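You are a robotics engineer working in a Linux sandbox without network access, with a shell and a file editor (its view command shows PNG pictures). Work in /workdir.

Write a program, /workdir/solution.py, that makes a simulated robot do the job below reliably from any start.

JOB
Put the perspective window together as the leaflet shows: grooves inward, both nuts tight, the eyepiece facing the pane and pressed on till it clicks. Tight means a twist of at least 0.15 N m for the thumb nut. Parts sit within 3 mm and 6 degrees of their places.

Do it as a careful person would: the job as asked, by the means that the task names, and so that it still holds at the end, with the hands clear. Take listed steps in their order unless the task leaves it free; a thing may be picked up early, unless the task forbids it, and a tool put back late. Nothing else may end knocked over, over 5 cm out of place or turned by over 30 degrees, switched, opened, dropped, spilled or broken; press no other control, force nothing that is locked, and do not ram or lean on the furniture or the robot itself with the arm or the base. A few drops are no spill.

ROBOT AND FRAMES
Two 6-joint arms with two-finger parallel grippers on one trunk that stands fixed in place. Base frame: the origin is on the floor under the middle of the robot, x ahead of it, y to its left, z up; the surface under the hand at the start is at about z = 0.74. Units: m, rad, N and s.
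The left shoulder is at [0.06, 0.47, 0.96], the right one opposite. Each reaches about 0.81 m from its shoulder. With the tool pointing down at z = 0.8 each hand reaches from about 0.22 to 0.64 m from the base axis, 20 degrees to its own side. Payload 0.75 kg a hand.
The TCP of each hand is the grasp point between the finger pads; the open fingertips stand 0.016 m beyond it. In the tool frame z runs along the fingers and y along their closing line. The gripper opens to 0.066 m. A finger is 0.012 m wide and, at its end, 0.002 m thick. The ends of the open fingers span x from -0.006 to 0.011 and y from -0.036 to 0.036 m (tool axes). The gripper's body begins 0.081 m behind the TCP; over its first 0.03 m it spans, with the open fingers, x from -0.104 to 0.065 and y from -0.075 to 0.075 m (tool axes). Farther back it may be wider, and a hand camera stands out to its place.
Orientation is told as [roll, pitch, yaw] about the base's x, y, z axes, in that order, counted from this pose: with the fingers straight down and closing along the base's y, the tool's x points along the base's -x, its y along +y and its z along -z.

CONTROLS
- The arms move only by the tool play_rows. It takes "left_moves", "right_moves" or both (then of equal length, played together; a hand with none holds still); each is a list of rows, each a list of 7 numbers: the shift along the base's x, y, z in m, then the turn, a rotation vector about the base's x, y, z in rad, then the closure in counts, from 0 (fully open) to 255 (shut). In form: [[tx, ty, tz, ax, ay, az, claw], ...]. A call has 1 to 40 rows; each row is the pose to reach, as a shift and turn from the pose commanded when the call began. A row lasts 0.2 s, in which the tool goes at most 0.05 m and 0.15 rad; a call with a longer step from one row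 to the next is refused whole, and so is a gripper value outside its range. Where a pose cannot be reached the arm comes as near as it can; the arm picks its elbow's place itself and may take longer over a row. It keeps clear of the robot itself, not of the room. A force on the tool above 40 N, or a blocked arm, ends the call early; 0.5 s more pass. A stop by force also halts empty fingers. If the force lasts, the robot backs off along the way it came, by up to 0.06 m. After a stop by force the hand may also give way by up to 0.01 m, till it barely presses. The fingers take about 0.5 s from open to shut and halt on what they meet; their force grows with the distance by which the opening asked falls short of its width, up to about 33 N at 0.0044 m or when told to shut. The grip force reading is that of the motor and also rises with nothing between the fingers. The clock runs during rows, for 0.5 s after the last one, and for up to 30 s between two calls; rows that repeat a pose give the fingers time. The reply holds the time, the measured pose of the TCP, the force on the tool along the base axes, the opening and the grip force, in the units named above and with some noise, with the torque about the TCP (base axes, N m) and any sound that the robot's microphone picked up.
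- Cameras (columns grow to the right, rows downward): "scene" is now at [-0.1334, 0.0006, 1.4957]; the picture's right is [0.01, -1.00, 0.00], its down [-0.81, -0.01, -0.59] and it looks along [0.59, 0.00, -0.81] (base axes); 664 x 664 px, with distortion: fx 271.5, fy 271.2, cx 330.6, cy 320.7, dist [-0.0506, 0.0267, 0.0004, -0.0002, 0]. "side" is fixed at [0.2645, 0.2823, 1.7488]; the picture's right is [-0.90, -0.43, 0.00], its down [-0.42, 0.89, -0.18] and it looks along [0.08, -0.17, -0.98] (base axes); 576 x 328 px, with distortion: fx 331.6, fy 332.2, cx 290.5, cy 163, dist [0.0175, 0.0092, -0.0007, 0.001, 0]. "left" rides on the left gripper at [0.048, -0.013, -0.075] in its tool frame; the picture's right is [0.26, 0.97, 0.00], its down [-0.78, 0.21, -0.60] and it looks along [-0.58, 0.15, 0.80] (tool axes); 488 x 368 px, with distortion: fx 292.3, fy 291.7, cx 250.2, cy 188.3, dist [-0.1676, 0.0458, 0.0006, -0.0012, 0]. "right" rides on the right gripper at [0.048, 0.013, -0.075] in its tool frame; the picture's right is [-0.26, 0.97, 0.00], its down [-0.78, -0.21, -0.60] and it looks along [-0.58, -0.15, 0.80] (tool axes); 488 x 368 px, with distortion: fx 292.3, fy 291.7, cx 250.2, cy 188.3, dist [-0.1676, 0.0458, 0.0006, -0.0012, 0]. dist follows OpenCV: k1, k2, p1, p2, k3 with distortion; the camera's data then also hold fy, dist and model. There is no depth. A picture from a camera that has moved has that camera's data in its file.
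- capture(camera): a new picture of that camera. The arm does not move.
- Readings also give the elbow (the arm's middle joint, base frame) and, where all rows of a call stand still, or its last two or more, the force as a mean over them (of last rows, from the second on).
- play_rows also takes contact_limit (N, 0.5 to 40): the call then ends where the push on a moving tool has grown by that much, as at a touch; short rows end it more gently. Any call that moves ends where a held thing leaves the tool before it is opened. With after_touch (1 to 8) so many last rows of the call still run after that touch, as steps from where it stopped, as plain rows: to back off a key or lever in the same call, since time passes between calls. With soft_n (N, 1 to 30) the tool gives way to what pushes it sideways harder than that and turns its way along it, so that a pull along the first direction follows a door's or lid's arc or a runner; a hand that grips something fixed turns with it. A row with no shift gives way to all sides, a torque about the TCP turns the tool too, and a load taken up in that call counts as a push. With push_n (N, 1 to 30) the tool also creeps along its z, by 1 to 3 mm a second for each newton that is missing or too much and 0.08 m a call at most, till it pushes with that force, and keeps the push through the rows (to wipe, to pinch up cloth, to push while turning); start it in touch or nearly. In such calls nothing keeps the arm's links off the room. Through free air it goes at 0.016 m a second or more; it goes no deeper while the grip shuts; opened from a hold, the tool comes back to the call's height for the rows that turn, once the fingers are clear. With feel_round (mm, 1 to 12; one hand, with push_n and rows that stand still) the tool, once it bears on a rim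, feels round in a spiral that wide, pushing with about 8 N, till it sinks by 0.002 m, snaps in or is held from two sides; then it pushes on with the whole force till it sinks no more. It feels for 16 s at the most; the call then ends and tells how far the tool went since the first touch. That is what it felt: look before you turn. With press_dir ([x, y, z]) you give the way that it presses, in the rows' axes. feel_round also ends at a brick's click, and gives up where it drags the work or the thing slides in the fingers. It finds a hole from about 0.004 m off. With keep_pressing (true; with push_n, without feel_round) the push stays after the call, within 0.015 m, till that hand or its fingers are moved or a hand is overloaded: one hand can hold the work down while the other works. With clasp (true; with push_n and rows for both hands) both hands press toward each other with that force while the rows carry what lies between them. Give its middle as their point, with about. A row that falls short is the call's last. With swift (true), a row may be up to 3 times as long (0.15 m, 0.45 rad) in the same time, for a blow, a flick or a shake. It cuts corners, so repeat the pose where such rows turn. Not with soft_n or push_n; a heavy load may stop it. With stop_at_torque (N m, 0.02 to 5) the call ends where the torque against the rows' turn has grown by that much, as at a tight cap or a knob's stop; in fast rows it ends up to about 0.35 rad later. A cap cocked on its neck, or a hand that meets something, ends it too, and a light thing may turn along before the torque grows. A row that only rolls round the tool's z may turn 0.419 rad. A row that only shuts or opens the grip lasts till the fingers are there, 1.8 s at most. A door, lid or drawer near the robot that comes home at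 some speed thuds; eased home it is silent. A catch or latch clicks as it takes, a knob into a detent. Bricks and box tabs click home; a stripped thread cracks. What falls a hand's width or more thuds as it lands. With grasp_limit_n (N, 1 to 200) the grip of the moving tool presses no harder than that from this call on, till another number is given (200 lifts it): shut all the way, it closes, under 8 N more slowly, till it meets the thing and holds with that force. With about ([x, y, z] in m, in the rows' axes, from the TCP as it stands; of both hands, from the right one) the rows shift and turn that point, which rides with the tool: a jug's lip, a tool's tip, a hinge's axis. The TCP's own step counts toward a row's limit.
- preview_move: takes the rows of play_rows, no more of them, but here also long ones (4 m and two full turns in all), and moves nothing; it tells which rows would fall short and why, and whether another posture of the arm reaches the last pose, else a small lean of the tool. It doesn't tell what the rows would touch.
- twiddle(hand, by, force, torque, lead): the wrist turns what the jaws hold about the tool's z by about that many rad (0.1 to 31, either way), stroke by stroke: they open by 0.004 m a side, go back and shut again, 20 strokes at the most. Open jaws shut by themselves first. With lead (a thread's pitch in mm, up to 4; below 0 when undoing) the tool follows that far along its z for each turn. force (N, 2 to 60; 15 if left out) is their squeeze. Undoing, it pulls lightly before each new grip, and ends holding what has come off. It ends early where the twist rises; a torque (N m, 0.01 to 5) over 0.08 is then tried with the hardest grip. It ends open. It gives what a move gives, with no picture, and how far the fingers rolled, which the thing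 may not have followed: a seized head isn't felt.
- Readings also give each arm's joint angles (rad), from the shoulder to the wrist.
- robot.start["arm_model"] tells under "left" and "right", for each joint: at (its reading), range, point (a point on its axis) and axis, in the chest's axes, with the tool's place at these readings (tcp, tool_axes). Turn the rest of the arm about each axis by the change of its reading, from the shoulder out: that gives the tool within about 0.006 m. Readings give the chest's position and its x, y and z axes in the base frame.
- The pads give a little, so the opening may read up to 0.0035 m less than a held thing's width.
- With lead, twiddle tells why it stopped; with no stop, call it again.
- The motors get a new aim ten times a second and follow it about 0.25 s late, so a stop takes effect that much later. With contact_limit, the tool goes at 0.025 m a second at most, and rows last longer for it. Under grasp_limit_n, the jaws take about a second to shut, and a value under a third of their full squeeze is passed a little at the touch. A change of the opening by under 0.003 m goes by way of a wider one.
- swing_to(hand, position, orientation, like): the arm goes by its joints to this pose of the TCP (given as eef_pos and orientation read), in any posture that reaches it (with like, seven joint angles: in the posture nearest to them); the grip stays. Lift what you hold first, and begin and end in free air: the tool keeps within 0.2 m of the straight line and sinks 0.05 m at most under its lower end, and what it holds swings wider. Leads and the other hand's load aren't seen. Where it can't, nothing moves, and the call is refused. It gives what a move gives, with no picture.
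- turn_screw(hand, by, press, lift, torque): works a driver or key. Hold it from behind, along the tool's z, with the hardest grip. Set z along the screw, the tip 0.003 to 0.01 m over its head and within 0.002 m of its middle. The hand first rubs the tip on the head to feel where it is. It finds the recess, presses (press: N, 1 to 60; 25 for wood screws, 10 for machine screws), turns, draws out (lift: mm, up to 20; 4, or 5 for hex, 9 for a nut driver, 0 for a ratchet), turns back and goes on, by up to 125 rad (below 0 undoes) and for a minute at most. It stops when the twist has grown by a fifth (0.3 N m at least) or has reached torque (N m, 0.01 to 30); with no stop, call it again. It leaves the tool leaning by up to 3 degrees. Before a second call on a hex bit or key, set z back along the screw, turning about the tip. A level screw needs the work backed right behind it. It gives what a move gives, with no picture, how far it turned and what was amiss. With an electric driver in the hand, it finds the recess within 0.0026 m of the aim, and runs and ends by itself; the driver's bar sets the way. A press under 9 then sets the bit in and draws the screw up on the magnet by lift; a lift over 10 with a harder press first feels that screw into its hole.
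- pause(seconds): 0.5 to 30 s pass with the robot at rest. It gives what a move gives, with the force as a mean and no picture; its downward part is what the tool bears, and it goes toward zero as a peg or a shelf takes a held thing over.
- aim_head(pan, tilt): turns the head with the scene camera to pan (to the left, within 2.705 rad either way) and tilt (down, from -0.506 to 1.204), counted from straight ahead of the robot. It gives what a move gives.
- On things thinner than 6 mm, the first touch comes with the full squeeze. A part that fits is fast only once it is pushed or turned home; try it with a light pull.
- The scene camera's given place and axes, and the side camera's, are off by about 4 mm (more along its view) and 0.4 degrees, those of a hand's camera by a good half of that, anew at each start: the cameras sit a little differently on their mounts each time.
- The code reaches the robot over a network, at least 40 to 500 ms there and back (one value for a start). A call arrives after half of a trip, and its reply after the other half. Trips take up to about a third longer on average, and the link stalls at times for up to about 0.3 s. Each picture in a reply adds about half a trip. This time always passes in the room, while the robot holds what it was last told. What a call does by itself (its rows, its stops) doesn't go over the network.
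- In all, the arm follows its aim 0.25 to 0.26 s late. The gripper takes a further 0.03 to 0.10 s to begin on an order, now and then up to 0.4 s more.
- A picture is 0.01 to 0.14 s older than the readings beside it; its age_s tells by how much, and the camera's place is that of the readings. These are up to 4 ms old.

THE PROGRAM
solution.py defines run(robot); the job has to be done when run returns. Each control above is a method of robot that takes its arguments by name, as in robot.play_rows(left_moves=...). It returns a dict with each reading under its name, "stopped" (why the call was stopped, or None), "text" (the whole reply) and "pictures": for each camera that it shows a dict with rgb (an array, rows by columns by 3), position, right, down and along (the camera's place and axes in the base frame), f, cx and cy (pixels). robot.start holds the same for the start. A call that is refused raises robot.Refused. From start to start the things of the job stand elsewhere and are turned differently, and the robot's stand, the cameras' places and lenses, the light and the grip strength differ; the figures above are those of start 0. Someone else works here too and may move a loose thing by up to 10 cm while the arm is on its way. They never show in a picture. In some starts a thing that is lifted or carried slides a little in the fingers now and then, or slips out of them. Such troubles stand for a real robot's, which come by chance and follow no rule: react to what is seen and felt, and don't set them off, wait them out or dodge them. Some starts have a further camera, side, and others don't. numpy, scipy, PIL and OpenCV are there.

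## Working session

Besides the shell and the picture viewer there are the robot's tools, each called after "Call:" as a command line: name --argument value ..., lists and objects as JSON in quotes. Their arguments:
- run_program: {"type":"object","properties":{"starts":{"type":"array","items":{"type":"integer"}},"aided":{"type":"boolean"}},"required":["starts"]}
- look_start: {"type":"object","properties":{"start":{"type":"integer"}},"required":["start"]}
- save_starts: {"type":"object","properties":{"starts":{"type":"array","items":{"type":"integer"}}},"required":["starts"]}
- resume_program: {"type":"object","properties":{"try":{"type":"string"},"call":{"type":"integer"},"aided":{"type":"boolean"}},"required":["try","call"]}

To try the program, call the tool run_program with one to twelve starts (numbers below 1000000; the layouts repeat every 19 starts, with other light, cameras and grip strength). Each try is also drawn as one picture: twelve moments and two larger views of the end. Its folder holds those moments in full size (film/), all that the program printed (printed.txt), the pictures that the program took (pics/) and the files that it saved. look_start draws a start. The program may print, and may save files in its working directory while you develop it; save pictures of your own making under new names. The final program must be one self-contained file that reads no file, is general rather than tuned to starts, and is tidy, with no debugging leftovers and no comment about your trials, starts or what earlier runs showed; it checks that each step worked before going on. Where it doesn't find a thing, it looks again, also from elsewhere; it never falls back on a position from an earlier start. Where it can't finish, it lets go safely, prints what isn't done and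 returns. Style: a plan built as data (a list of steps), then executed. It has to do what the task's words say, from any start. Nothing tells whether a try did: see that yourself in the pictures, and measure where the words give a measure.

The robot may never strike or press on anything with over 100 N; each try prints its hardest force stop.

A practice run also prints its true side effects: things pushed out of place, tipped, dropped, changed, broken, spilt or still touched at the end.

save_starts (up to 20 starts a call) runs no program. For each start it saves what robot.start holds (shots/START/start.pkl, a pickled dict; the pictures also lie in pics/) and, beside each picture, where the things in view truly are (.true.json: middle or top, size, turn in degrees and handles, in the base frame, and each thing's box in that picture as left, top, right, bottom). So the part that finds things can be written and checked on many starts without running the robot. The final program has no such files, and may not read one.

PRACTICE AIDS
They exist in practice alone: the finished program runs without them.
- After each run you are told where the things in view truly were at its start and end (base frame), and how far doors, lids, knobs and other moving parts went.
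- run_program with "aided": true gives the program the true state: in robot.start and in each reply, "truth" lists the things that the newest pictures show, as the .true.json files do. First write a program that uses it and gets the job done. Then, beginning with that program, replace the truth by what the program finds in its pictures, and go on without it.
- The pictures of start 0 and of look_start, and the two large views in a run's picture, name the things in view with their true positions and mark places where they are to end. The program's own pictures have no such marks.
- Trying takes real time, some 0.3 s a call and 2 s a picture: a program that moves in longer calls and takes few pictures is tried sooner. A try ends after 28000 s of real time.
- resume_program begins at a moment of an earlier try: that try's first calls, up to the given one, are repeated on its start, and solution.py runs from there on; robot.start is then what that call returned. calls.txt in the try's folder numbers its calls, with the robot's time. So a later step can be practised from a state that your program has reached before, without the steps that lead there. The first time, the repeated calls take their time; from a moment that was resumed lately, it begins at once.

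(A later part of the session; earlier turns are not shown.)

```bash
cd /workdir && wc -l src/*.py dev/*.py && ls runs | tail -30
```

```text
   102 src/01_geometry.py
    78 src/02_kinematics.py
   118 src/03_shape.py
   102 src/04_parts.py
   128 src/05_view.py
   190 src/06_world.py
   170 src/07_arm.py
    99 src/08_job.py
    88 src/09_hands.py
    90 src/10_fitting.py
    68 dev/aid.py
    29 dev/base0.py
    16 dev/cal1.py
    16 dev/cal2.py
    27 dev/cal3.py
    17 dev/cal4.py
    17 dev/cal5.py
    12 dev/calls.py
    11 dev/cam.py
    12 dev/id1.py
    13 dev/id2.py
     9 dev/id3.py
    72 dev/k0.py
    43 dev/kin.py
    14 dev/mont.py
    41 dev/off.py
    12 dev/plot.py
     5 dev/refit.py
    23 dev/see.py
   122 dev/vis0.py
    42 dev/x1.py
    13 dev/x10.py
    17 dev/x11.py
    20 dev/x12.py
    19 dev/x2.py
    22 dev/x3.py
    37 dev/x4.py
    30 dev/x5.py
    12 dev/x6.py
    14 dev/x7.py
    31 dev/x8.py
    22 dev/x9.py
  2023 total
002_start0
003_start0
004_start0
005_start0
006_start0
007_start0
008_start0
009_start0
009_start6
009_start7
010_start0
010_start6
011_start0
011_start6
012_start0
013_start12
014_start8
015_start6
016_start6
017_start6
018_start6
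019_start6
020_start6
021_start6
022_start6
023_start6
```

```bash
cd /workdir && cat src/01_geometry.py src/02_kinematics.py src/03_shape.py
```

```text
"""Puts the perspective window together.

Every picture is matched against edge models of the parts. One Kalman filter holds the
poses of the parts together with each arm's joint offsets and camera mount, so the hands
are steered by where they truly are and not by where they are read.
"""
import itertools
from dataclasses import dataclass

import cv2
import numpy as np
from scipy.spatial import ConvexHull
from scipy.spatial.distance import cdist
from scipy.spatial.transform import Rotation

TABLE = 0.74
SIDES = ('left', 'right')
MATE = {'left': 'right', 'right': 'left'}
UP = np.array([0.0, 0.0, 1.0])
FINGERS_DOWN = np.diag([-1.0, 1.0, -1.0])


class Trouble(Exception):
    """A step did not work out."""


# ---------------------------------------------------------------- poses

def rot(vector):
    return cv2.Rodrigues(np.array(vector, float))[0]


def rotvec(matrix):
    return Rotation.from_matrix(matrix[:3, :3]).as_rotvec()


def pose(place=(0, 0, 0), axes=None):
    m = np.eye(4)
    m[:3, 3] = place
    if axes is not None:
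        m[:3, :3] = axes
    return m


def flat(x, y, z, yaw=0.0):
    return pose((x, y, z), rot((0, 0, yaw)))


def inv(m):
    return pose(-m[:3, :3].T @ m[:3, 3], m[:3, :3].T)


def apply(m, points):
    return np.asarray(points) @ m[:3, :3].T + m[:3, 3]


def nudge(six):
    return pose(six[:3], rot(six[3:]))


def between(a, b):
    """Shift and turn that lead from pose a to pose b, in the axes of a."""
    m = inv(a) @ b
    return np.r_[m[:3, 3], rotvec(m)]


def blend(a, b, share):
    return a @ nudge(between(a, b) * share)


def raised(m, height):
    return pose((0, 0, height)) @ m


def adjoint(m):
    axes, out = m[:3, :3], np.zeros((6, 6))
    out[:3, :3] = out[3:, 3:] = axes
    out[:3, 3:] = np.cross(m[:3, 3], axes.T).T
    return out


def yaw_of(m):
    return np.arctan2(m[1, 0], m[0, 0])


def bearing(way):
    return np.arctan2(way[1], way[0])


def wrap(angle, period=2 * np.pi):
    return (angle + period / 2) % period - period / 2


def norm(v):
    return np.linalg.norm(v, axis=-1)


def tool_axes(yaw, lean=0.0):
    """Fingers down, leaning by `lean` toward the direction `yaw` and closing across it."""
    return rot((0, 0, yaw)) @ rot((0, -lean, 0)) @ FINGERS_DOWN


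# ---------------------------------------------------------------- the arms' build

UPPER_ARM, FOREARM, HAND = 0.30585, 0.3000, 0.19975
CRANK = 0.1985
SHOULDER = {'left': np.array([0.06, 0.47, 0.96]), 'right': np.array([0.06, -0.47, 0.96])}
LENS = {'left': (0.048, -0.013, -0.075), 'right': (0.048, 0.013, -0.075)}
JOINT_LOW = np.array([-2.2, -1.5, 0.42, -2.6, 0.25, -2.95])
JOINT_HIGH = np.array([2.2, 1.15, 2.85, 2.6, 2.12, 2.95])
FLANGE = np.array([[0.0, 0, 1], [0, 1, 0], [-1, 0, 0]])
OPEN = 0.066


def spin(axis, angle):
    i, j = (axis + 1) % 3, (axis + 2) % 3
    m = np.zeros(np.shape(angle) + (3, 3))
    m[..., axis, axis] = 1
    m[..., i, i] = m[..., j, j] = np.cos(angle)
    m[..., j, i] = np.sin(angle)
    m[..., i, j] = -np.sin(angle)
    return m


def chain(side, q):
    """Elbow, wrist, tool pose and the six joint axes; q may be a stack of postures."""
    q = np.asarray(q)
    waist = spin(2, q[..., 0])
    upper = waist @ spin(1, q[..., 1] + CRANK - np.pi / 2)
    fore = upper @ spin(1, q[..., 2] - CRANK)
    rolled = fore @ spin(0, q[..., 3])
    bent = rolled @ spin(1, q[..., 4])
    elbow = SHOULDER[side] + upper[..., 0] * UPPER_ARM
    wrist = elbow + fore[..., 0] * FOREARM
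    tool = np.zeros(q.shape[:-1] + (4, 4))
    tool[..., :3, :3] = bent @ spin(0, q[..., 5]) @ FLANGE
    tool[..., :3, 3] = wrist + bent[..., 0] * HAND
    tool[..., 3, 3] = 1
    axes = (waist[..., 2], waist[..., 1], waist[..., 1], fore[..., 0], rolled[..., 1], bent[..., 0])
    return elbow, wrist, tool, axes


def forward(side, q):
    return chain(side, q)[2]


def joint_twists(side, q):
    elbow, wrist, _, axes = chain(side, q)
    points = (SHOULDER[side], SHOULDER[side], elbow, wrist, wrist, wrist)
    return np.vstack([np.cross(points, axes).T, np.transpose(axes)])


def solve(side, tool):
    """The elbow-up posture for a tool pose, or for a stack of them."""
    w = tool[..., :3, 3] - tool[..., :3, 2] * HAND - SHOULDER[side]
    cos = (np.sum(w * w, -1) - UPPER_ARM ** 2 - FOREARM ** 2) / (2 * UPPER_ARM * FOREARM)
    bend = np.arccos(np.clip(cos, -1, 1))
    waist = np.arctan2(w[..., 1], w[..., 0])
    rise = (np.arctan2(w[..., 2], norm(w[..., :2]))
            + np.arctan2(FOREARM * np.sin(bend), UPPER_ARM + FOREARM * np.cos(bend)))
    m = spin(1, rise - bend) @ spin(2, -waist) @ tool[..., :3, :3]
    roll = np.arctan2(m[..., 1, 2], -m[..., 2, 2])
    pitch = np.arccos(np.clip(m[..., 0, 2], -1, 1))
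    m = spin(1, -pitch) @ spin(0, -roll) @ m
    return np.stack([waist, np.pi / 2 - rise - CRANK, bend + CRANK, roll, pitch,
                     np.arctan2(m[..., 2, 1], m[..., 1, 1])], -1)


def slack(q):
    """How far a posture is from the nearest joint limit; negative when out of reach."""
    return np.minimum(q - JOINT_LOW, JOINT_HIGH - q).min(-1)


def strain(q):
    """A cost that grows as a posture nears its limits, and is infinite beyond them."""
    gaps = np.minimum(q - JOINT_LOW, JOINT_HIGH - q)
    cost = np.sum((1 - gaps / [0.3, 0.3, 0.5, 0.3, 0.35, 0.3]).clip(0) ** 2, -1) + 0.1 * q[..., 3] ** 2 + 0.02 * q[..., 5] ** 2
    return np.where(gaps.min(-1) > 0, cost, np.inf)


# ---------------------------------------------------------------- shapes

class Shape:
    """A thing in its own frame: points on its edges, and the convex solids that it is made of.

    An edge point is a row of place, direction and the way to its darker side (zero if unknown).
    """

    def __init__(self, step=0.003):
        self.step, self.marks = step, np.zeros((0, 9))
        self.solids, self.rods, self.bars, self.boxes = [], [], [], []

    def mark(self, points, tangents, darker=0.0):
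        self.marks = np.vstack([self.marks, np.hstack(np.broadcast_arrays(points, tangents, darker))])
        return self

    def line(self, a, b, step=None, darker=0.0):
        a, b = np.array(a, float), np.array(b, float)
        count = max(3, int(norm(b - a) / (step or self.step)))
        return self.mark(np.linspace(a, b, count + 2)[1:-1], (b - a) / norm(b - a), darker)

    def loop(self, corners, step=None, dark=0):
        """Corners counter-clockwise from above; dark is 1 if the inside is darker, -1 if lighter."""
        for a, b in zip(np.roll(corners, 1, 0), corners):
            self.line(a, b, step, dark * np.cross(UP, b - a) / norm(b - a))
        return self

    def rect(self, x, y, z, step=None, dark=0):
        return self.loop([(x[0], y[0], z), (x[1], y[0], z), (x[1], y[1], z), (x[0], y[1], z)], step, dark)

    def block(self, x, y, z):
        low, high = np.transpose([x, y, z])
        self.solids.append((np.vstack([np.eye(3), -np.eye(3)]), np.r_[high, -low]))
        self.boxes.append((low, high))
        return self

    def box(self, x, y, z, step=None):
        self.rect(x, y, z[0], step).rect(x, y, z[1], step)
        for a in x:
            for b in y:
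                self.line((a, b, z[0]), (a, b, z[1]), step)
        return self.block(x, y, z)

    def ring(self, centre, radius, axis=2, count=20, dark=0):
        spokes = self.spokes(axis, count)
        return self.mark(centre + radius * spokes, np.cross(np.eye(3)[axis], spokes), -dark * spokes)

    def bar(self, a, b, half):
        """A thin dark bar from a to b, of which only the outline shows."""
        self.bars.append((np.array(a, float), np.array(b, float), np.array(half)))
        return self

    @staticmethod
    def spokes(axis, count):
        angle = (np.arange(count) + 0.5) * 2 * np.pi / count
        return np.roll(np.c_[np.cos(angle), np.sin(angle), 0 * angle], axis + 1, 1)

    def rod(self, foot, radius, length, axis=2, count=20, rims=(0, 1)):
        foot, along = np.array(foot, float), np.eye(3)[axis]
        for end in rims:
            self.ring(foot + along * length * end, radius, axis, count)
        planes = np.vstack([self.spokes(axis, 16), along, -along])
        self.solids.append((planes, planes @ foot + np.r_[np.full(16, radius * 0.985), length, 0]))
        self.boxes.append((foot - radius * (1 - along), foot + radius * (1 - along) + along * length))
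        self.rods.append((foot, along, radius, length))
        return self

    def hull(self, corners):
        planes = np.unique(ConvexHull(corners).equations.round(7), axis=0)
        self.solids.append((planes[:, :3], -planes[:, 3]))
        return self

    def edges(self, eye):
        """All edge points, with the outlines of rods and bars as seen from eye. A grid seen edge-on has none."""
        seen = Shape(0.0015)
        if self.bars and abs(eye[1]) < 0.33 * norm(eye - self.marks[:, :3].mean(0)):
            return seen.marks
        for foot, along, radius, length in self.rods:
            out = eye - foot - along * ((eye - foot) @ along)
            far = norm(out)
            if far > 1.5 * radius:
                across = np.cross(along, out / far) * np.sqrt(1 - (radius / far) ** 2)
                for sign in (1, -1):
                    start = foot + radius * (out * radius / far ** 2 + sign * across)
                    seen.line(start, start + along * length)
        for a, b, half in self.bars:
            across = np.cross(b - a, eye - a)
            for side in (across / norm(across), -across / norm(across)):
                seen.line(a + np.sign(side) * half, b + np.sign(side) * half, 0.0035, -side)
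        return np.vstack([self.marks, seen.marks])

    def hides(self, points, eye, grow=-0.0002):
        hidden = np.zeros(len(points), bool)
        for planes, limits in self.solids:
            rate = (eye - points) @ planes.T
            rate[abs(rate) < 1e-12] = 1e-12
            share = (limits + grow - points @ planes.T) / rate
            hidden |= np.where(rate < 0, share, 0).max(1).clip(0) < np.where(rate > 0, share, 1).min(1).clip(None, 1)
        return hidden

    def distance(self, points):
        """Distance from points to the boxes round the solids; negative inside."""
        low, high = np.transpose(self.boxes, (1, 0, 2))
        over = np.maximum(low - points[..., None, :], points[..., None, :] - high)
        return (norm(over.clip(0)) + over.max(-1).clip(None, 0)).min(-1)

    def skin(self, step=0.012):
        """Points along the edges of the boxes round the solids."""
        wire = Shape(step)
        for low, high in self.boxes:
            wire.box(*zip(low, high)).mark(np.array(list(itertools.product(*zip(low, high)))), 0.0)
        return wire.marks[:, :3]


def span(half, middle=0.0):
    return middle - half, middle + half
```

```bash
cd /workdir && cat src/04_parts.py src/05_view.py
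```

```text
BASE_TOP, MORTISE_X, MORTISE_Y, SIGHT_Y = 0.022, 0.076, 0.048, -0.052
TENON, UPRIGHT_TOP, STUD_TOP, STUD_X = 0.014, 0.134, 0.155, -0.003
PANE_HEIGHT, RAIL_THICK, NUT_HEIGHT, POST_TOP, PIN_TOP = 0.119, 0.010, 0.014, 0.048, 0.058


def base_shape():
    s = Shape().box(span(0.105), span(0.078), (0, BASE_TOP))
    s.rect(span(0.008), span(0.040), BASE_TOP + 0.0002, dark=-1)
    s.rect(span(0.00525), span(0.00525, SIGHT_Y), BASE_TOP, 0.0015, 1)
    for x in span(MORTISE_X):
        s.rect(span(0.00675, x), span(0.00675, MORTISE_Y), BASE_TOP, 0.0015, 1)
    return s


def upright_shape():
    """The groove is in the face toward +x."""
    s = Shape().block(span(0.01), span(0.01), (TENON, UPRIGHT_TOP)).box(span(0.0065), span(0.0065), (0, TENON), 0.002)
    s.rect(span(0.01), span(0.01), TENON, 0.002)
    top = ((0.01, 0.004), (0.01, 0.01), (-0.01, 0.01), (-0.01, -0.01), (0.01, -0.01), (0.01, -0.004), (0.003, -0.004), (0.003, 0.004))
    s.loop([(x, y, UPRIGHT_TOP) for x, y in top], 0.0015)
    for sign in (1, -1):
        s.line((0.01, sign * 0.0023, TENON), (0.01, sign * 0.0023, UPRIGHT_TOP - 0.008), darker=(0, -sign, 0))
        for x in span(0.01):
            s.line((x, sign * 0.01, TENON), (x, sign * 0.01, UPRIGHT_TOP))
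    return s.rod((STUD_X, 0, UPRIGHT_TOP), 0.0029, STUD_TOP - UPRIGHT_TOP, count=10, rims=(1,))


def pane_shape():
    s = Shape(0.006).box(span(0.0725), span(0.002), (0, PANE_HEIGHT))
    s.solids.clear()
    for k in range(-3, 4):
        s.bar((0.02 * k, 0, 0.001), (0.02 * k, 0, PANE_HEIGHT - 0.001), (0.0006, 0.0021, 0))
    for z in PANE_HEIGHT / 2 + 0.02 * np.arange(-2, 3):
        s.bar((-0.07, 0, z), (0.07, 0, z), (0, 0.0021, 0.0006))
    return s


def rail_shape():
    s = Shape().box(span(0.092), span(0.01), (0, RAIL_THICK), 0.0025)
    for x in span(MORTISE_X - STUD_X):
        s.ring((x, 0, RAIL_THICK), 0.00375, count=14, dark=1)
    return s


def rest_shape():
    s = Shape().box(span(0.07), span(0.022), (0, 0.004))
    for x in span(0.05):
        s.box(span(0.005, x), span(0.022), (0.004, 0.014))
    return s


def post_shape():
    s = Shape(0.0015).box(span(0.008), span(0.008), (TENON, POST_TOP)).box(span(0.005), span(0.005), (0, TENON))
    return s.rod((0, 0, POST_TOP), 0.004, 0.009, count=16)


def eyepiece_shape():
    """The disc faces along y."""
    return Shape().rod((0, 0, 0), 0.009, 0.013, count=30).rod((0, -0.003, 0.026), 0.014, 0.006, axis=1, count=44)


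def nut_shape():
    s = Shape().rod((0, 0, 0.003), 0.0125, NUT_HEIGHT - 0.003, count=44).block(span(0.006), span(0.006), (0, 0.003))
    return s.ring((0, 0, NUT_HEIGHT), 0.003, count=14, dark=1)


SHAPES = {'base': base_shape(), 'upright': upright_shape(), 'pane': pane_shape(), 'rail': rail_shape(),
          'nut': nut_shape(), 'post': post_shape(), 'eyepiece': eyepiece_shape(), 'rail rest': rest_shape(),
          'upright holder': Shape().box(span(0.08), span(0.04), (0, 0.022)).rect(span(0.00675, 0.055), span(0.00675), 0.022, 0.0015, 1),
          'pane holder': Shape().box(span(0.085), span(0.04), (0, 0.026))}


def finger_shape(sign):
    s = Shape()
    for sections in ((((-0.0055, 0.0075), (0, 0.003), 0.0165), ((-0.021, 0.02), (0.003, 0.024), -0.036)),
                     (((-0.02, 0.023), (0.004, 0.028), -0.034), ((-0.024, 0.027), (0.007, 0.031), -0.043),
                      ((-0.024, 0.021), (0.003, 0.031), -0.072))):
        s.hull([(x, sign * y, z) for xs, ys, z in sections for x in xs for y in ys])
    return s


FINGERS = {sign: finger_shape(sign) for sign in (1, -1)}
PALM = (Shape().block(span(0.024), span(0.079), (-0.098, -0.072)).block((-0.11, -0.02), span(0.032), (-0.14, -0.088))
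        .block(span(0.03), span(0.03), (-0.23, -0.098)).block((0.02, 0.06), span(0.026), (-0.096, -0.074)))


def hand_shapes(width, whole):
    """What of a hand can cover things in a picture, with poses in the tool's frame."""
    return [(shape, pose((0, sign * width / 2, 0))) for sign, shape in FINGERS.items()] + [(PALM, np.eye(4))] * whole


def hand_balls(width):
    """Balls that fill a hand: rows of centre and radius in the tool's frame."""
    balls = [(x, y, -0.085, 0.017) for x in span(0.012) for y in np.linspace(-0.066, 0.066, 7)]
    balls += [(0.048, y, -0.085, 0.015) for y in span(0.013)] + [(-0.082, y, -0.11, 0.028) for y in span(0.012)]
    balls += [(-0.045, 0, -0.122, 0.03), (0, 0, -0.122, 0.032), (0, 0, -0.16, 0.036)]
    for z, half, thick in ((0.015, 0.007, 0.003), (0.007, 0.007, 0.006), (-0.002, 0.008, 0.009), (-0.014, 0.01, 0.014),
                           (-0.028, 0.013, 0.022), (-0.043, 0.014, 0.03), (-0.06, 0.011, 0.03)):
        balls += [(x, y, z, thick / 2) for x in span(half, 0.002) for y in span((width + thick) / 2)]
    return np.array(balls)


# ---------------------------------------------------------------- pictures

class View:
    """One picture with its lens; `m` is always a thing's pose in the camera's frame."""

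    def __init__(self, camera, picture):
        self.camera, self.rgb = camera, np.asarray(picture['rgb'])
        self.focal = np.array([picture['f'], picture.get('fy', picture['f'])])
        self.centre = np.array([picture['cx'], picture['cy']])
        self.dist = np.array(picture.get('dist', np.zeros(5)), float)
        axes = np.array([picture[k] for k in ('right', 'down', 'along')], float).T
        self.given = pose(picture['position'], Rotation.from_matrix(axes).as_matrix())
        self.size = np.array(self.rgb.shape[1::-1])
        mix = np.array([[0.33, 0.34, 0.33], [1.1, -1.1, 0], [0.3, 0.3, -0.6]], np.float32)
        tones = cv2.GaussianBlur(self.rgb.astype(np.float32) @ mix.T, (0, 0), 0.7)
        self.slopes = cv2.Scharr(tones, -1, 1, 0) / 32, cv2.Scharr(tones, -1, 0, 1) / 32

    def pixels(self, points):
        xy = points[..., :2] / np.maximum(points[..., 2:], 1e-3)
        r2 = np.minimum(np.sum(xy * xy, -1, keepdims=True), 4)
        k1, k2, p1, p2 = self.dist[:4]
        skew = np.array([p2, p1])
        return (xy * (1 + k1 * r2 + k2 * r2 ** 2 + 2 * (xy @ skew)[..., None]) + r2 * skew) * self.focal + self.centre

    def rays(self, pixels):
        matrix = np.array([[self.focal[0], 0, self.centre[0]], [0, self.focal[1], self.centre[1]], [0, 0, 1]])
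        xy = cv2.undistortPointsIter(np.array(pixels, float).reshape(-1, 1, 2), matrix, self.dist,
                                     None, None, (3, 30, 1e-8))[:, 0]
        return np.c_[xy, np.ones(len(xy))]

    def shows(self, points, blockers=()):
        """Which points, in the camera's frame, lie in the picture and are not covered."""
        uv = self.pixels(points)
        ok = (points[:, 2] > 0.02) & (uv > 3).all(1) & (uv < self.size - 4).all(1)
        for shape, m, grow in blockers:
            back = inv(m)
            ok[ok] = ~shape.hides(apply(back, points[ok]), back[:3, 3], grow)
        return ok

    def outline(self, shape, m, blockers, every=1):
        """The edge points in sight; for each its normal in the picture, and 1 or -1 if that points to the dark."""
        marks = shape.edges(inv(m)[:3, 3])[::every]
        marks = marks[self.shows(apply(m, marks[:, :3]), [(shape, m, -0.0002), *blockers])]
        points = marks[:, :3]
        uv = self.pixels(apply(m, points))
        run, darker = (self.pixels(apply(m, points + way * 1e-4)) - uv for way in (marks[:, 3:6], marks[:, 6:]))
        normals = run[:, ::-1] * [-1, 1] / (norm(run)[:, None] + 1e-12)
        return points, np.c_[normals, np.sign(np.sum(normals * darker, 1))]

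    def rates(self, m, points):
        """How the points move in the picture per unit of shift and turn of their thing."""
        uv = self.pixels(apply(m, points))
        return uv, np.stack([self.pixels(apply(m @ nudge(e), points)) - uv for e in np.eye(6) * 1e-5], -1) / 1e-5

    def contrast(self, uv, normals):
        """Strength of an edge across each normal, at several pixels for each."""
        gx, gy = (cv2.remap(g, uv.astype(np.float32), None, cv2.INTER_LINEAR) for g in self.slopes)
        nx, ny, dark = normals.astype(np.float32).T[:, :, None, None]
        across = gx * nx + gy * ny
        return np.maximum(norm(across) - 0.7 * norm(gy * nx - gx * ny), 0) * ((across * dark)[..., 0] <= 0)

    def nearest_edges(self, uv, normals, reach):
        steps = np.arange(-int(2 * reach) - 2, int(2 * reach) + 3) * 0.5
        g = self.contrast(uv[:, None] + steps[:, None] * normals[:, None, :2], normals)
        inner = g[:, 1:-1]
        strength = np.where((inner >= g[:, :-2]) & (inner > g[:, 2:]), inner ** 2 / (inner ** 2 + 16), 0)
        i, j = np.arange(len(g)), (strength * np.exp(-(steps[1:-1] / reach) ** 2)).argmax(1)
        a, b, c = g[i, j], g[i, j + 1], g[i, j + 2]
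        return steps[j + 1] + 0.25 * np.clip((a - c) / np.minimum(a - 2 * b + c, -1e-6), -1, 1), strength[i, j]

    def refine(self, shape, m, expected, trust, blockers, reaches):
        """Draws the model onto the nearest edges. Gives the pose, its information and the share that fits."""
        for reach in reaches:
            points, normals = self.outline(shape, m, blockers)
            if len(points) < 12:
                return None
            uv, rates = self.rates(m, points)
            jac = np.einsum('ni,nij->nj', normals[:, :2], rates)
            offset, strength = self.nearest_edges(uv, normals, reach)
            prior, step = between(expected, m), np.zeros(6)
            for _ in range(3):
                weight = strength / (1 + ((offset - jac @ step) / (0.35 * reach)) ** 2) ** 2
                weight *= 1 / (0.25 + weight.sum() / 250)
                info = jac.T @ (jac * weight[:, None])
                step = np.linalg.solve(info + trust, jac.T @ (weight * offset) - trust @ prior)
            m = m @ nudge(step)
        miss = offset - jac @ step
        return {'pose': m, 'info': info, 'pull': jac.T @ (weight * miss), 'count': len(miss),
                'fit': float(np.mean(strength * (abs(miss) < 0.9)))}

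    def locate(self, shape, expected, cov, blockers):
        """The best match of a shape among the poses that the covariance allows."""
        points, normals = self.outline(shape, expected, blockers)
        if len(points) < 12:
            return None
        trust = np.linalg.inv(cov)
        some = slice(None, None, 1 + len(points) // 160)
        uv, rates = self.rates(expected, points[some])
        root = np.linalg.cholesky(cov)
        _, spread, modes = np.linalg.svd((rates @ root).reshape(-1, 6) / np.sqrt(len(uv)), full_matrices=False)
        starts = [expected]
        if spread[0] > 1.0:
            modes = modes[spread > 0.6]
            rng = np.random.default_rng(0)
            draws = rng.normal(0, 1.25, (int(np.clip(np.prod(np.maximum(2.5 * spread, 1)) * 12, 60, 4000)), len(modes)))
            shifts = rates @ root @ modes.T

            def merit(draws):
                g = self.contrast(uv[:, None] + (shifts @ draws.T).transpose(0, 2, 1), normals[some])
                return (g / (g + 5)).mean(0) - 0.004 * np.sum(draws ** 2, 1)

            for _ in range(2):
                best = draws[np.argsort(-merit(draws))[:30]]
                draws = np.repeat(best, 20, 0)
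                draws = np.vstack([best, draws + rng.normal(0, 1, draws.shape) * 1.2 / spread[:len(modes)].clip(2)])
            picks = []
            for draw in draws[np.argsort(-merit(draws))[:150]]:
                if len(picks) < 3 and all(norm((draw - p) * spread[:len(modes)]) > 2.5 for p in picks):
                    picks.append(draw)
            starts = [expected @ nudge(root @ modes.T @ p) for p in picks]
        found = [self.refine(shape, m, expected, trust, blockers, (3, 2.5, 2, 1.5, 1.5)) for m in starts]
        found = [f for f in found if f]
        for f in found:
            off = between(expected, f['pose'])
            f['surprise'] = float(off @ trust @ off)
        return max(found, key=lambda f: f['fit'] - 0.004 * f['surprise'], default=None)
```

```bash
cd /workdir && cat src/06_world.py src/07_arm.py
```

```text
# ---------------------------------------------------------------- what is known

class Thing:
    """A part or fixture. It rides on its parent: None (the room), a hand's name or another thing."""

    def __init__(self, name):
        self.name, self.kind = name, name.rstrip(' 12')
        self.shape = SHAPES[self.kind]
        self.parent, self.anchor, self.known = None, np.eye(4), False


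class World:
    """Kalman filter over joint offsets, camera mounts and the poses of things."""

    def __init__(self, things):
        self.things = {name: Thing(name) for name in things}
        keys = ['left', 'right', 'left lens', 'right lens', 'scene lens', 'shake', *self.things]
        self.slot = {key: slice(6 * i, 6 * i + 6) for i, key in enumerate(keys)}
        self.x, self.cov = np.zeros(6 * len(keys)), np.zeros((6 * len(keys),) * 2)
        self.readings, self.widths, self.mounts = {}, {}, {}
        for side in SIDES:
            self.forget(side, (0.018, 0.012, 0.016, 0.035, 0.04, 0.045))
            self.forget(side + ' lens', (0.0018, 0.0018, 0.003, 0.004, 0.004, 0.004))
        self.forget('scene lens', (0.004, 0.004, 0.008, 0.007, 0.007, 0.007))

    def forget(self, key, sigma):
        s = self.slot[key]
        self.x[s] = self.cov[s, :] = self.cov[:, s] = 0
        self.loosen(key, sigma)

    def loosen(self, key, sigma):
        s = self.slot[key]
        self.cov[s, s] += np.diag(np.square(sigma))

    def unsettle(self, name, about, sigma):
        """A thing may have shifted and turned by sigma, in the axes and about the origin of a pose in the room."""
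        s, lever = self.slot[name], adjoint(inv(self.where(name)) @ about)
        self.cov[s, s] += lever @ np.diag(np.square(sigma)) @ lever.T

    def offsets(self, side):
        return self.x[self.slot[side]]

    def frame(self, key):
        """Pose of a hand or thing in the room, and its twist per unit of each unknown."""
        if key is None:
            return np.eye(4), np.zeros((6, len(self.x)))
        if key in SIDES:
            q = self.readings[key] + self.offsets(key)
            jac = np.zeros((6, len(self.x)))
            jac[:, self.slot[key]] = joint_twists(key, q)
            return forward(key, q), jac
        thing = self.things[key]
        return self.extend(*self.frame(thing.parent), thing.anchor, key)

    def extend(self, m, jac, anchor, key):
        m = m @ anchor @ nudge(self.x[self.slot[key]])
        jac[:, self.slot[key]] += adjoint(m)
        return m, jac

    def where(self, key):
        return self.frame(key)[0]

    def eye(self, view):
        if view.camera in SIDES:
            lens = self.extend(*self.frame(view.camera), self.mounts[view.camera], view.camera + ' lens')
        else:
            lens = self.extend(*self.frame(None), view.given, 'scene lens')
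        return self.extend(*lens, np.eye(4), 'shake')

    def mount(self, side):
        return self.mounts[side] @ nudge(self.x[self.slot[side + ' lens']])

    @staticmethod
    def relative(a, b):
        return inv(a[0]) @ b[0], adjoint(inv(b[0])) @ (b[1] - a[1])

    def doubt(self, a, b):
        """Standard deviations of b's pose relative to a, in b's axes."""
        jac = self.relative(self.frame(a), self.frame(b))[1]
        return np.sqrt(np.diag(jac @ self.cov @ jac.T))

    def put(self, name, parent, m, sigma):
        """Starts afresh with a thing at pose m on its parent."""
        thing = self.things[name]
        thing.parent, thing.anchor, thing.known = parent, m, True
        self.forget(name, sigma)

    def hand_over(self, name, parent):
        """The thing stays where it is but rides on another parent from now on."""
        m, jac = self.relative(self.frame(parent), self.frame(name))
        s, change = self.slot[name], np.eye(len(self.x))
        change[s] = jac
        self.cov = change @ self.cov @ change.T
        self.things[name].parent, self.things[name].anchor, self.x[s] = parent, m, 0

    def fuse(self, model, measured, info, pull=0.0):
        """Takes in a measured relative pose; model() gives the predicted one and its rates."""
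        before = self.x.copy()
        for _ in range(3):
            m, jac = model()
            gain = self.cov @ jac.T @ np.linalg.inv(np.eye(6) + info @ jac @ self.cov @ jac.T)
            self.x = before + gain @ (pull + info @ (between(m, measured) + jac @ (self.x - before)))
        self.cov = self.cov - gain @ info @ jac @ self.cov
        self.cov = (self.cov + self.cov.T) / 2

    def constrain(self, parent, name, m, sigma):
        """Takes in that a thing lies at m from its parent, as far as sigma says."""
        self.fuse(lambda: self.relative(self.frame(parent), self.frame(name)), m, np.diag(1 / np.square(sigma)))

    def blockers(self, view, but=None):
        back = inv(self.eye(view)[0])
        found = [(t.shape, back @ self.where(t.name), -0.0002) for t in self.things.values()
                 if t.known and t.name != but]
        for side in SIDES:
            tool = back @ self.where(side)
            found += [(shape, tool @ m, 0.001) for shape, m in hand_shapes(self.widths[side], side != view.camera)]
        return found

    def match(self, view, name):
        m, jac = self.relative(self.eye(view), self.frame(name))
        cov = jac @ self.cov @ jac.T + np.diag([1e-9] * 3 + [1e-7] * 3)
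        return view.locate(self.things[name].shape, m, cov, self.blockers(view, name))

    def accept(self, view, name, found):
        self.fuse(lambda: self.relative(self.eye(view), self.frame(name)), found['pose'], found['info'], found['pull'])

    def foresee(self, view, q, name, against):
        """The variances of a thing's pose against another after a picture from the posture q."""
        side, now = view.camera, self.readings[view.camera]
        wanted = self.relative(self.frame(against), self.frame(name))[1]
        self.readings[side], cov, keys = q - self.offsets(side), self.cov.copy(), {name, against} & set(self.things)
        for key in keys:
            cov[self.slot[key], self.slot[key]] += np.diag([0.002] * 3 + [0.02] * 3) ** 2
        for key in keys:
            m, jac = self.relative(self.eye(view), self.frame(key))
            points, normals = view.outline(self.things[key].shape, m, self.blockers(view, key), 3)
            if len(points) > 10:
                rows = np.einsum('ni,nij->nj', normals[:, :2], view.rates(m, points)[1])
                info = rows.T @ rows / (0.25 + len(rows) / 120)
                cov = cov - cov @ jac.T @ np.linalg.solve(np.eye(6) + info @ jac @ cov @ jac.T, info @ jac @ cov)
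        self.readings[side] = now
        return np.diag(wanted @ cov @ wanted.T)

    def new_picture(self):
        self.forget('shake', (0.0002, 0.0002, 0.0003, 0.001, 0.001, 0.0007))
        for name in self.things:
            self.loosen(name, (0.0001, 0.0001, 0.00003, 0.0003, 0.0003, 0.001))

    # Room to move

    def carried(self, side):
        return [t for t in self.things.values() if t.known and t.parent == side]

    def body(self, side, postures, width, load=()):
        """Centres (posture, ball, xyz) and radii of the balls that fill an arm and its load."""
        elbow, wrist, tool, _ = chain(side, postures)
        balls = np.vstack([hand_balls(width)] + [np.c_[points, 0 * points[:, 0]] for points in load])
        hand = balls[:, :3] @ tool[:, :3, :3].transpose(0, 2, 1) + tool[:, None, :3, 3]
        fore = np.linspace(wrist, elbow, 7, axis=1)
        return np.hstack([hand, fore]), np.r_[balls[:, 3], np.full(7, 0.045)]

    def load(self, side):
        back = inv(self.where(side))
        return [apply(back @ self.where(t.name), t.shape.skin()) for t in self.carried(side)]

    def obstacles(self, ignore=()):
        return [(t.shape, self.where(t.name)) for t in self.things.values()
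                if t.known and t.name not in ignore and t.parent not in SIDES]

    def clearance(self, side, postures, width=None, load=None, obstacles=None, other=None):
        """For each posture, the least gap between the arm with its load and anything else.

        `other` holds the postures of the other arm to keep away from; its present one if left out.
        """
        width = self.widths[side] if width is None else width
        centres, radii = self.body(side, np.reshape(postures, (-1, 6)), width, self.load(side) if load is None else load)
        gaps = centres[..., 2] - TABLE
        low, high = centres.min((0, 1)), centres.max((0, 1))
        for shape, m in self.obstacles() if obstacles is None else obstacles:
            if norm(np.maximum(low - m[:3, 3], m[:3, 3] - high).clip(0)) < np.abs(shape.boxes).max() * 1.8 + 0.08:
                gaps = np.minimum(gaps, shape.distance(apply(inv(m), centres)))
        gaps = (gaps - radii).min(1)
        mate = MATE[side]
        for q in [self.readings[mate] + self.offsets(mate)] if other is None else other:
            theirs, sizes = self.body(mate, [q], self.widths[mate], self.load(mate))
            apart = cdist(centres.reshape(-1, 3), theirs[0]) - sizes
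            gaps = np.minimum(gaps, (apart.min(1).reshape(len(centres), -1) - radii).min(1) - 0.02)
        return gaps


# ---------------------------------------------------------------- moving

STICTION = np.array([0.0055, 0.014, 0.006, 0.003, 0.004, 0.007])
STIFFNESS = np.array([45.0, 210.0, 225.0, 14.0, 40.0, 12.0])
DITHER = (0, 1.5, -1.3, 1.05, -0.8, 0.55, -0.3, 0, 0)
FREE = np.zeros(3)


class Arm:
    """Drives one arm to true poses, against the sag, give and friction of its joints."""

    def __init__(self, job, side):
        self.job, self.side, self.world = job, side, job.world
        self.claw, self.aim, self.trim = 0, None, np.zeros(6)

    @property
    def joints(self):
        return self.world.readings[self.side] + self.world.offsets(self.side)

    @property
    def tool(self):
        return self.world.where(self.side)

    @property
    def width(self):
        return self.world.widths[self.side]

    def sag(self, q):
        elbow, wrist, tool, _ = chain(self.side, q)
        levers = np.diff([SHOULDER[self.side], elbow, wrist, tool[:3, 3]], axis=0) @ [np.cos(q[0]), np.sin(q[0]), 0]
        return np.array([0, levers @ [0.055, 0.027, 0.015], levers @ [0, 0.036, 0.015], 0, levers[2] * 0.015, 0])

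    def aim_for(self, q):
        return q - self.world.offsets(self.side) - self.sag(q) + self.trim

    def give(self, q, force, point):
        """How far the joints must be led for a point of the tool to push with a force."""
        lever = apply(forward(self.side, q), point)
        return joint_twists(self.side, q).T @ np.r_[force, np.cross(lever, force)] / STIFFNESS

    def relax(self):
        """Commands the pose in which the arm is, so that the command is known and nothing is pushed."""
        self.aim = self.aim_for(self.joints)
        m = forward(self.side, self.aim)
        self.job.call('swing_to', hand=self.side, position=m[:3, 3].tolist(),
                      orientation=Rotation.from_matrix(m[:3, :3] @ FINGERS_DOWN).as_euler('xyz').tolist())

    def rows(self, aims):
        start, self.aim, turn, rows = forward(self.side, self.aim), aims[-1], np.zeros(3), []
        for m in forward(self.side, np.array(aims)):
            short = rotvec(m[:3, :3] @ start[:3, :3].T)
            turn = min(short, short * (1 - 2 * np.pi / max(norm(short), 1e-9)), key=lambda v: norm(v - turn))
            rows.append([*map(float, m[:3, 3] - start[:3, 3]), *map(float, turn), self.claw])
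        return rows

    def roll(self, angle, step=0.4, **options):
        """Turns the last joint alone to an angle."""
        end = np.r_[self.aim[:5], angle]
        aims = np.linspace(self.aim, end, int(abs(angle - self.aim[5]) / step) + 2)[1:]
        reply = self.job.call('play_rows', **{self.side + '_moves': self.rows([*aims, end])}, **options)
        if reply['stopped']:
            self.relax()
        return reply

    def play(self, aims, claw=None, **options):
        """Plays the aims as rows, one for each, or more where the step is too long for one."""
        self.claw = self.claw if claw is None else claw
        postures, last = [], self.aim
        for aim in aims:
            tools = forward(self.side, np.linspace(last, aim, 9))
            shift, turn = norm(np.diff(tools[:, :3, 3], axis=0)), norm(np.diff(tools[:, :3, :3], axis=0).reshape(8, 9))
            count = int(8 * max(shift.max() / 0.044, turn.max() / np.sqrt(2) / 0.135)) + 1
            postures += list(np.linspace(last, aim, count + 1)[1:])
            last = aim
        for first in range(0, len(postures), 40):
            reply = self.job.call('play_rows', **{self.side + '_moves': self.rows(postures[first:first + 40])}, **options)
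            if reply['stopped'] or abs(self.aim_for(self.joints) - self.aim).max() > 0.25:
                self.relax()
                break
        return reply

    def lead(self, legs, point=(0, 0, 0), force=FREE):
        """Aims for legs of (tool pose, force, rows): each joint is led by its friction and by what the force takes."""
        last, q = self.tool, self.joints
        ahead, aims = self.aim - self.aim_for(q) - self.give(q, force, point), []
        for target, push, count in legs:
            for share in np.arange(1, count + 1) / count:
                before, q = q, solve(self.side, blend(last, target, share))
                if slack(q) < -0.12:
                    raise Trouble('a move is out of reach')
                ahead = np.clip(ahead + 4 * (q - before), -STICTION, STICTION)
                aims.append(self.aim_for(q) + ahead + self.give(q, force + (push - force) * share, point))
            last, force = target, push
        return aims

    def work(self, legs, point=(0, 0, 0), force=FREE, **options):
        aims = self.lead(legs, point, force)
        return self.play(aims + aims[-1:], **options)

    def glide(self, target, step=0.01, **options):
        way = between(self.tool, target)
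        return self.work([(target, FREE, int(max(norm(way[:3]), 0.2 * norm(way[3:])) / step) + 2)], **options)

    def rise(self, height):
        return self.glide(raised(self.tool, height), 0.005)

    def settle(self, target, within=0.001, point=(0, 0, 0), tries=5):
        """Shakes the friction out of the joints, and corrects till the point of the tool is where it should be."""
        q = solve(self.side, target)
        for attempt in range(tries):
            self.play([self.aim_for(q) + k * STICTION for k in DITHER])
            miss = norm(apply(self.tool, point) - apply(target, point))
            if miss < within * (1 + attempt / tries):
                break
            self.trim = (self.trim + 0.4 * (q - self.joints)).clip(-0.012, 0.012)
        return miss

    def lifted(self, q, height):
        """A posture with the tool higher up, drawn in toward the shoulder as far as reach asks."""
        tool = raised(forward(self.side, q), height)
        inward = np.array([-np.cos(q[0]), -np.sin(q[0]), 0])
        options = solve(self.side, np.array([pose(inward * d) @ tool for d in np.arange(0, 0.2, 0.01)]))
        return options[np.argmax(slack(options) > 0)]

    def route(self, goal, width=None):
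        """Postures that lead to the goal without touching anything, or None."""
        world, start = self.world, self.joints
        load, obstacles = world.load(self.side), world.obstacles()
        ends = forward(self.side, [start, goal])[:, :3, 3]
        room = world.clearance(self.side, [start, goal], width, load, obstacles)

        def free(a, b):
            postures = np.linspace(a, b, int(abs(a - b) @ [0.55, 0.55, 0.4, 0.25, 0.25, 0.1] / 0.02) + 2)
            away = cdist(forward(self.side, postures)[:, :3, 3], ends)
            need = np.minimum((room - 0.004 + 0.2 * away).min(1), 0.025)
            return slack(b) > -0.1 and (world.clearance(self.side, postures, width, load, obstacles) > need).all()

        if free(start, goal):
            return [goal]
        heights = (0.03, 0.06, 0.1, 0.15, 0.2)
        outs = [start] + [q for q in (self.lifted(start, h) for h in heights) if free(start, q)]
        ins = [goal] + [q for q in (self.lifted(goal, h) for h in heights) if free(goal, q)]
        for i, j in sorted(itertools.product(range(len(outs)), range(len(ins))), key=sum)[1:]:
            if free(outs[i], ins[j]):
                return [outs[i], ins[j], goal]
        rng = np.random.default_rng(0)
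        for _ in range(60):
            a, b = outs[rng.integers(len(outs))], ins[rng.integers(len(ins))]
            via = a + (b - a) * rng.random(6) + rng.normal((0, -0.45, 0.1, 0, 0, 0), (0.2, 0.3, 0.3, 0.1, 0.3, 0.3))
            via = via.clip(JOINT_LOW, JOINT_HIGH)
            if free(a, via) and free(via, b):
                return [a, via, b, goal]
        return None

    def travel(self, target, claw=None, tail=DITHER):
        goal = solve(self.side, target)
        width = None if claw is None else max(self.width, OPEN * (1 - claw / 255))
        route = self.route(goal, width) if slack(goal) > -0.05 else None
        if route is None:
            raise Trouble('no free way for the %s arm' % self.side)
        self.trim *= 0.5
        aims = [self.aim_for(q) for q in route]
        reply = self.play(aims + [aims[-1] + k * STICTION for k in tail], claw)
        if reply['stopped']:
            raise Trouble('the %s arm was stopped: %s' % (self.side, reply['stopped']))

    def grip(self, claw, **options):
        return self.play([self.aim] * 3, claw, **options)
```

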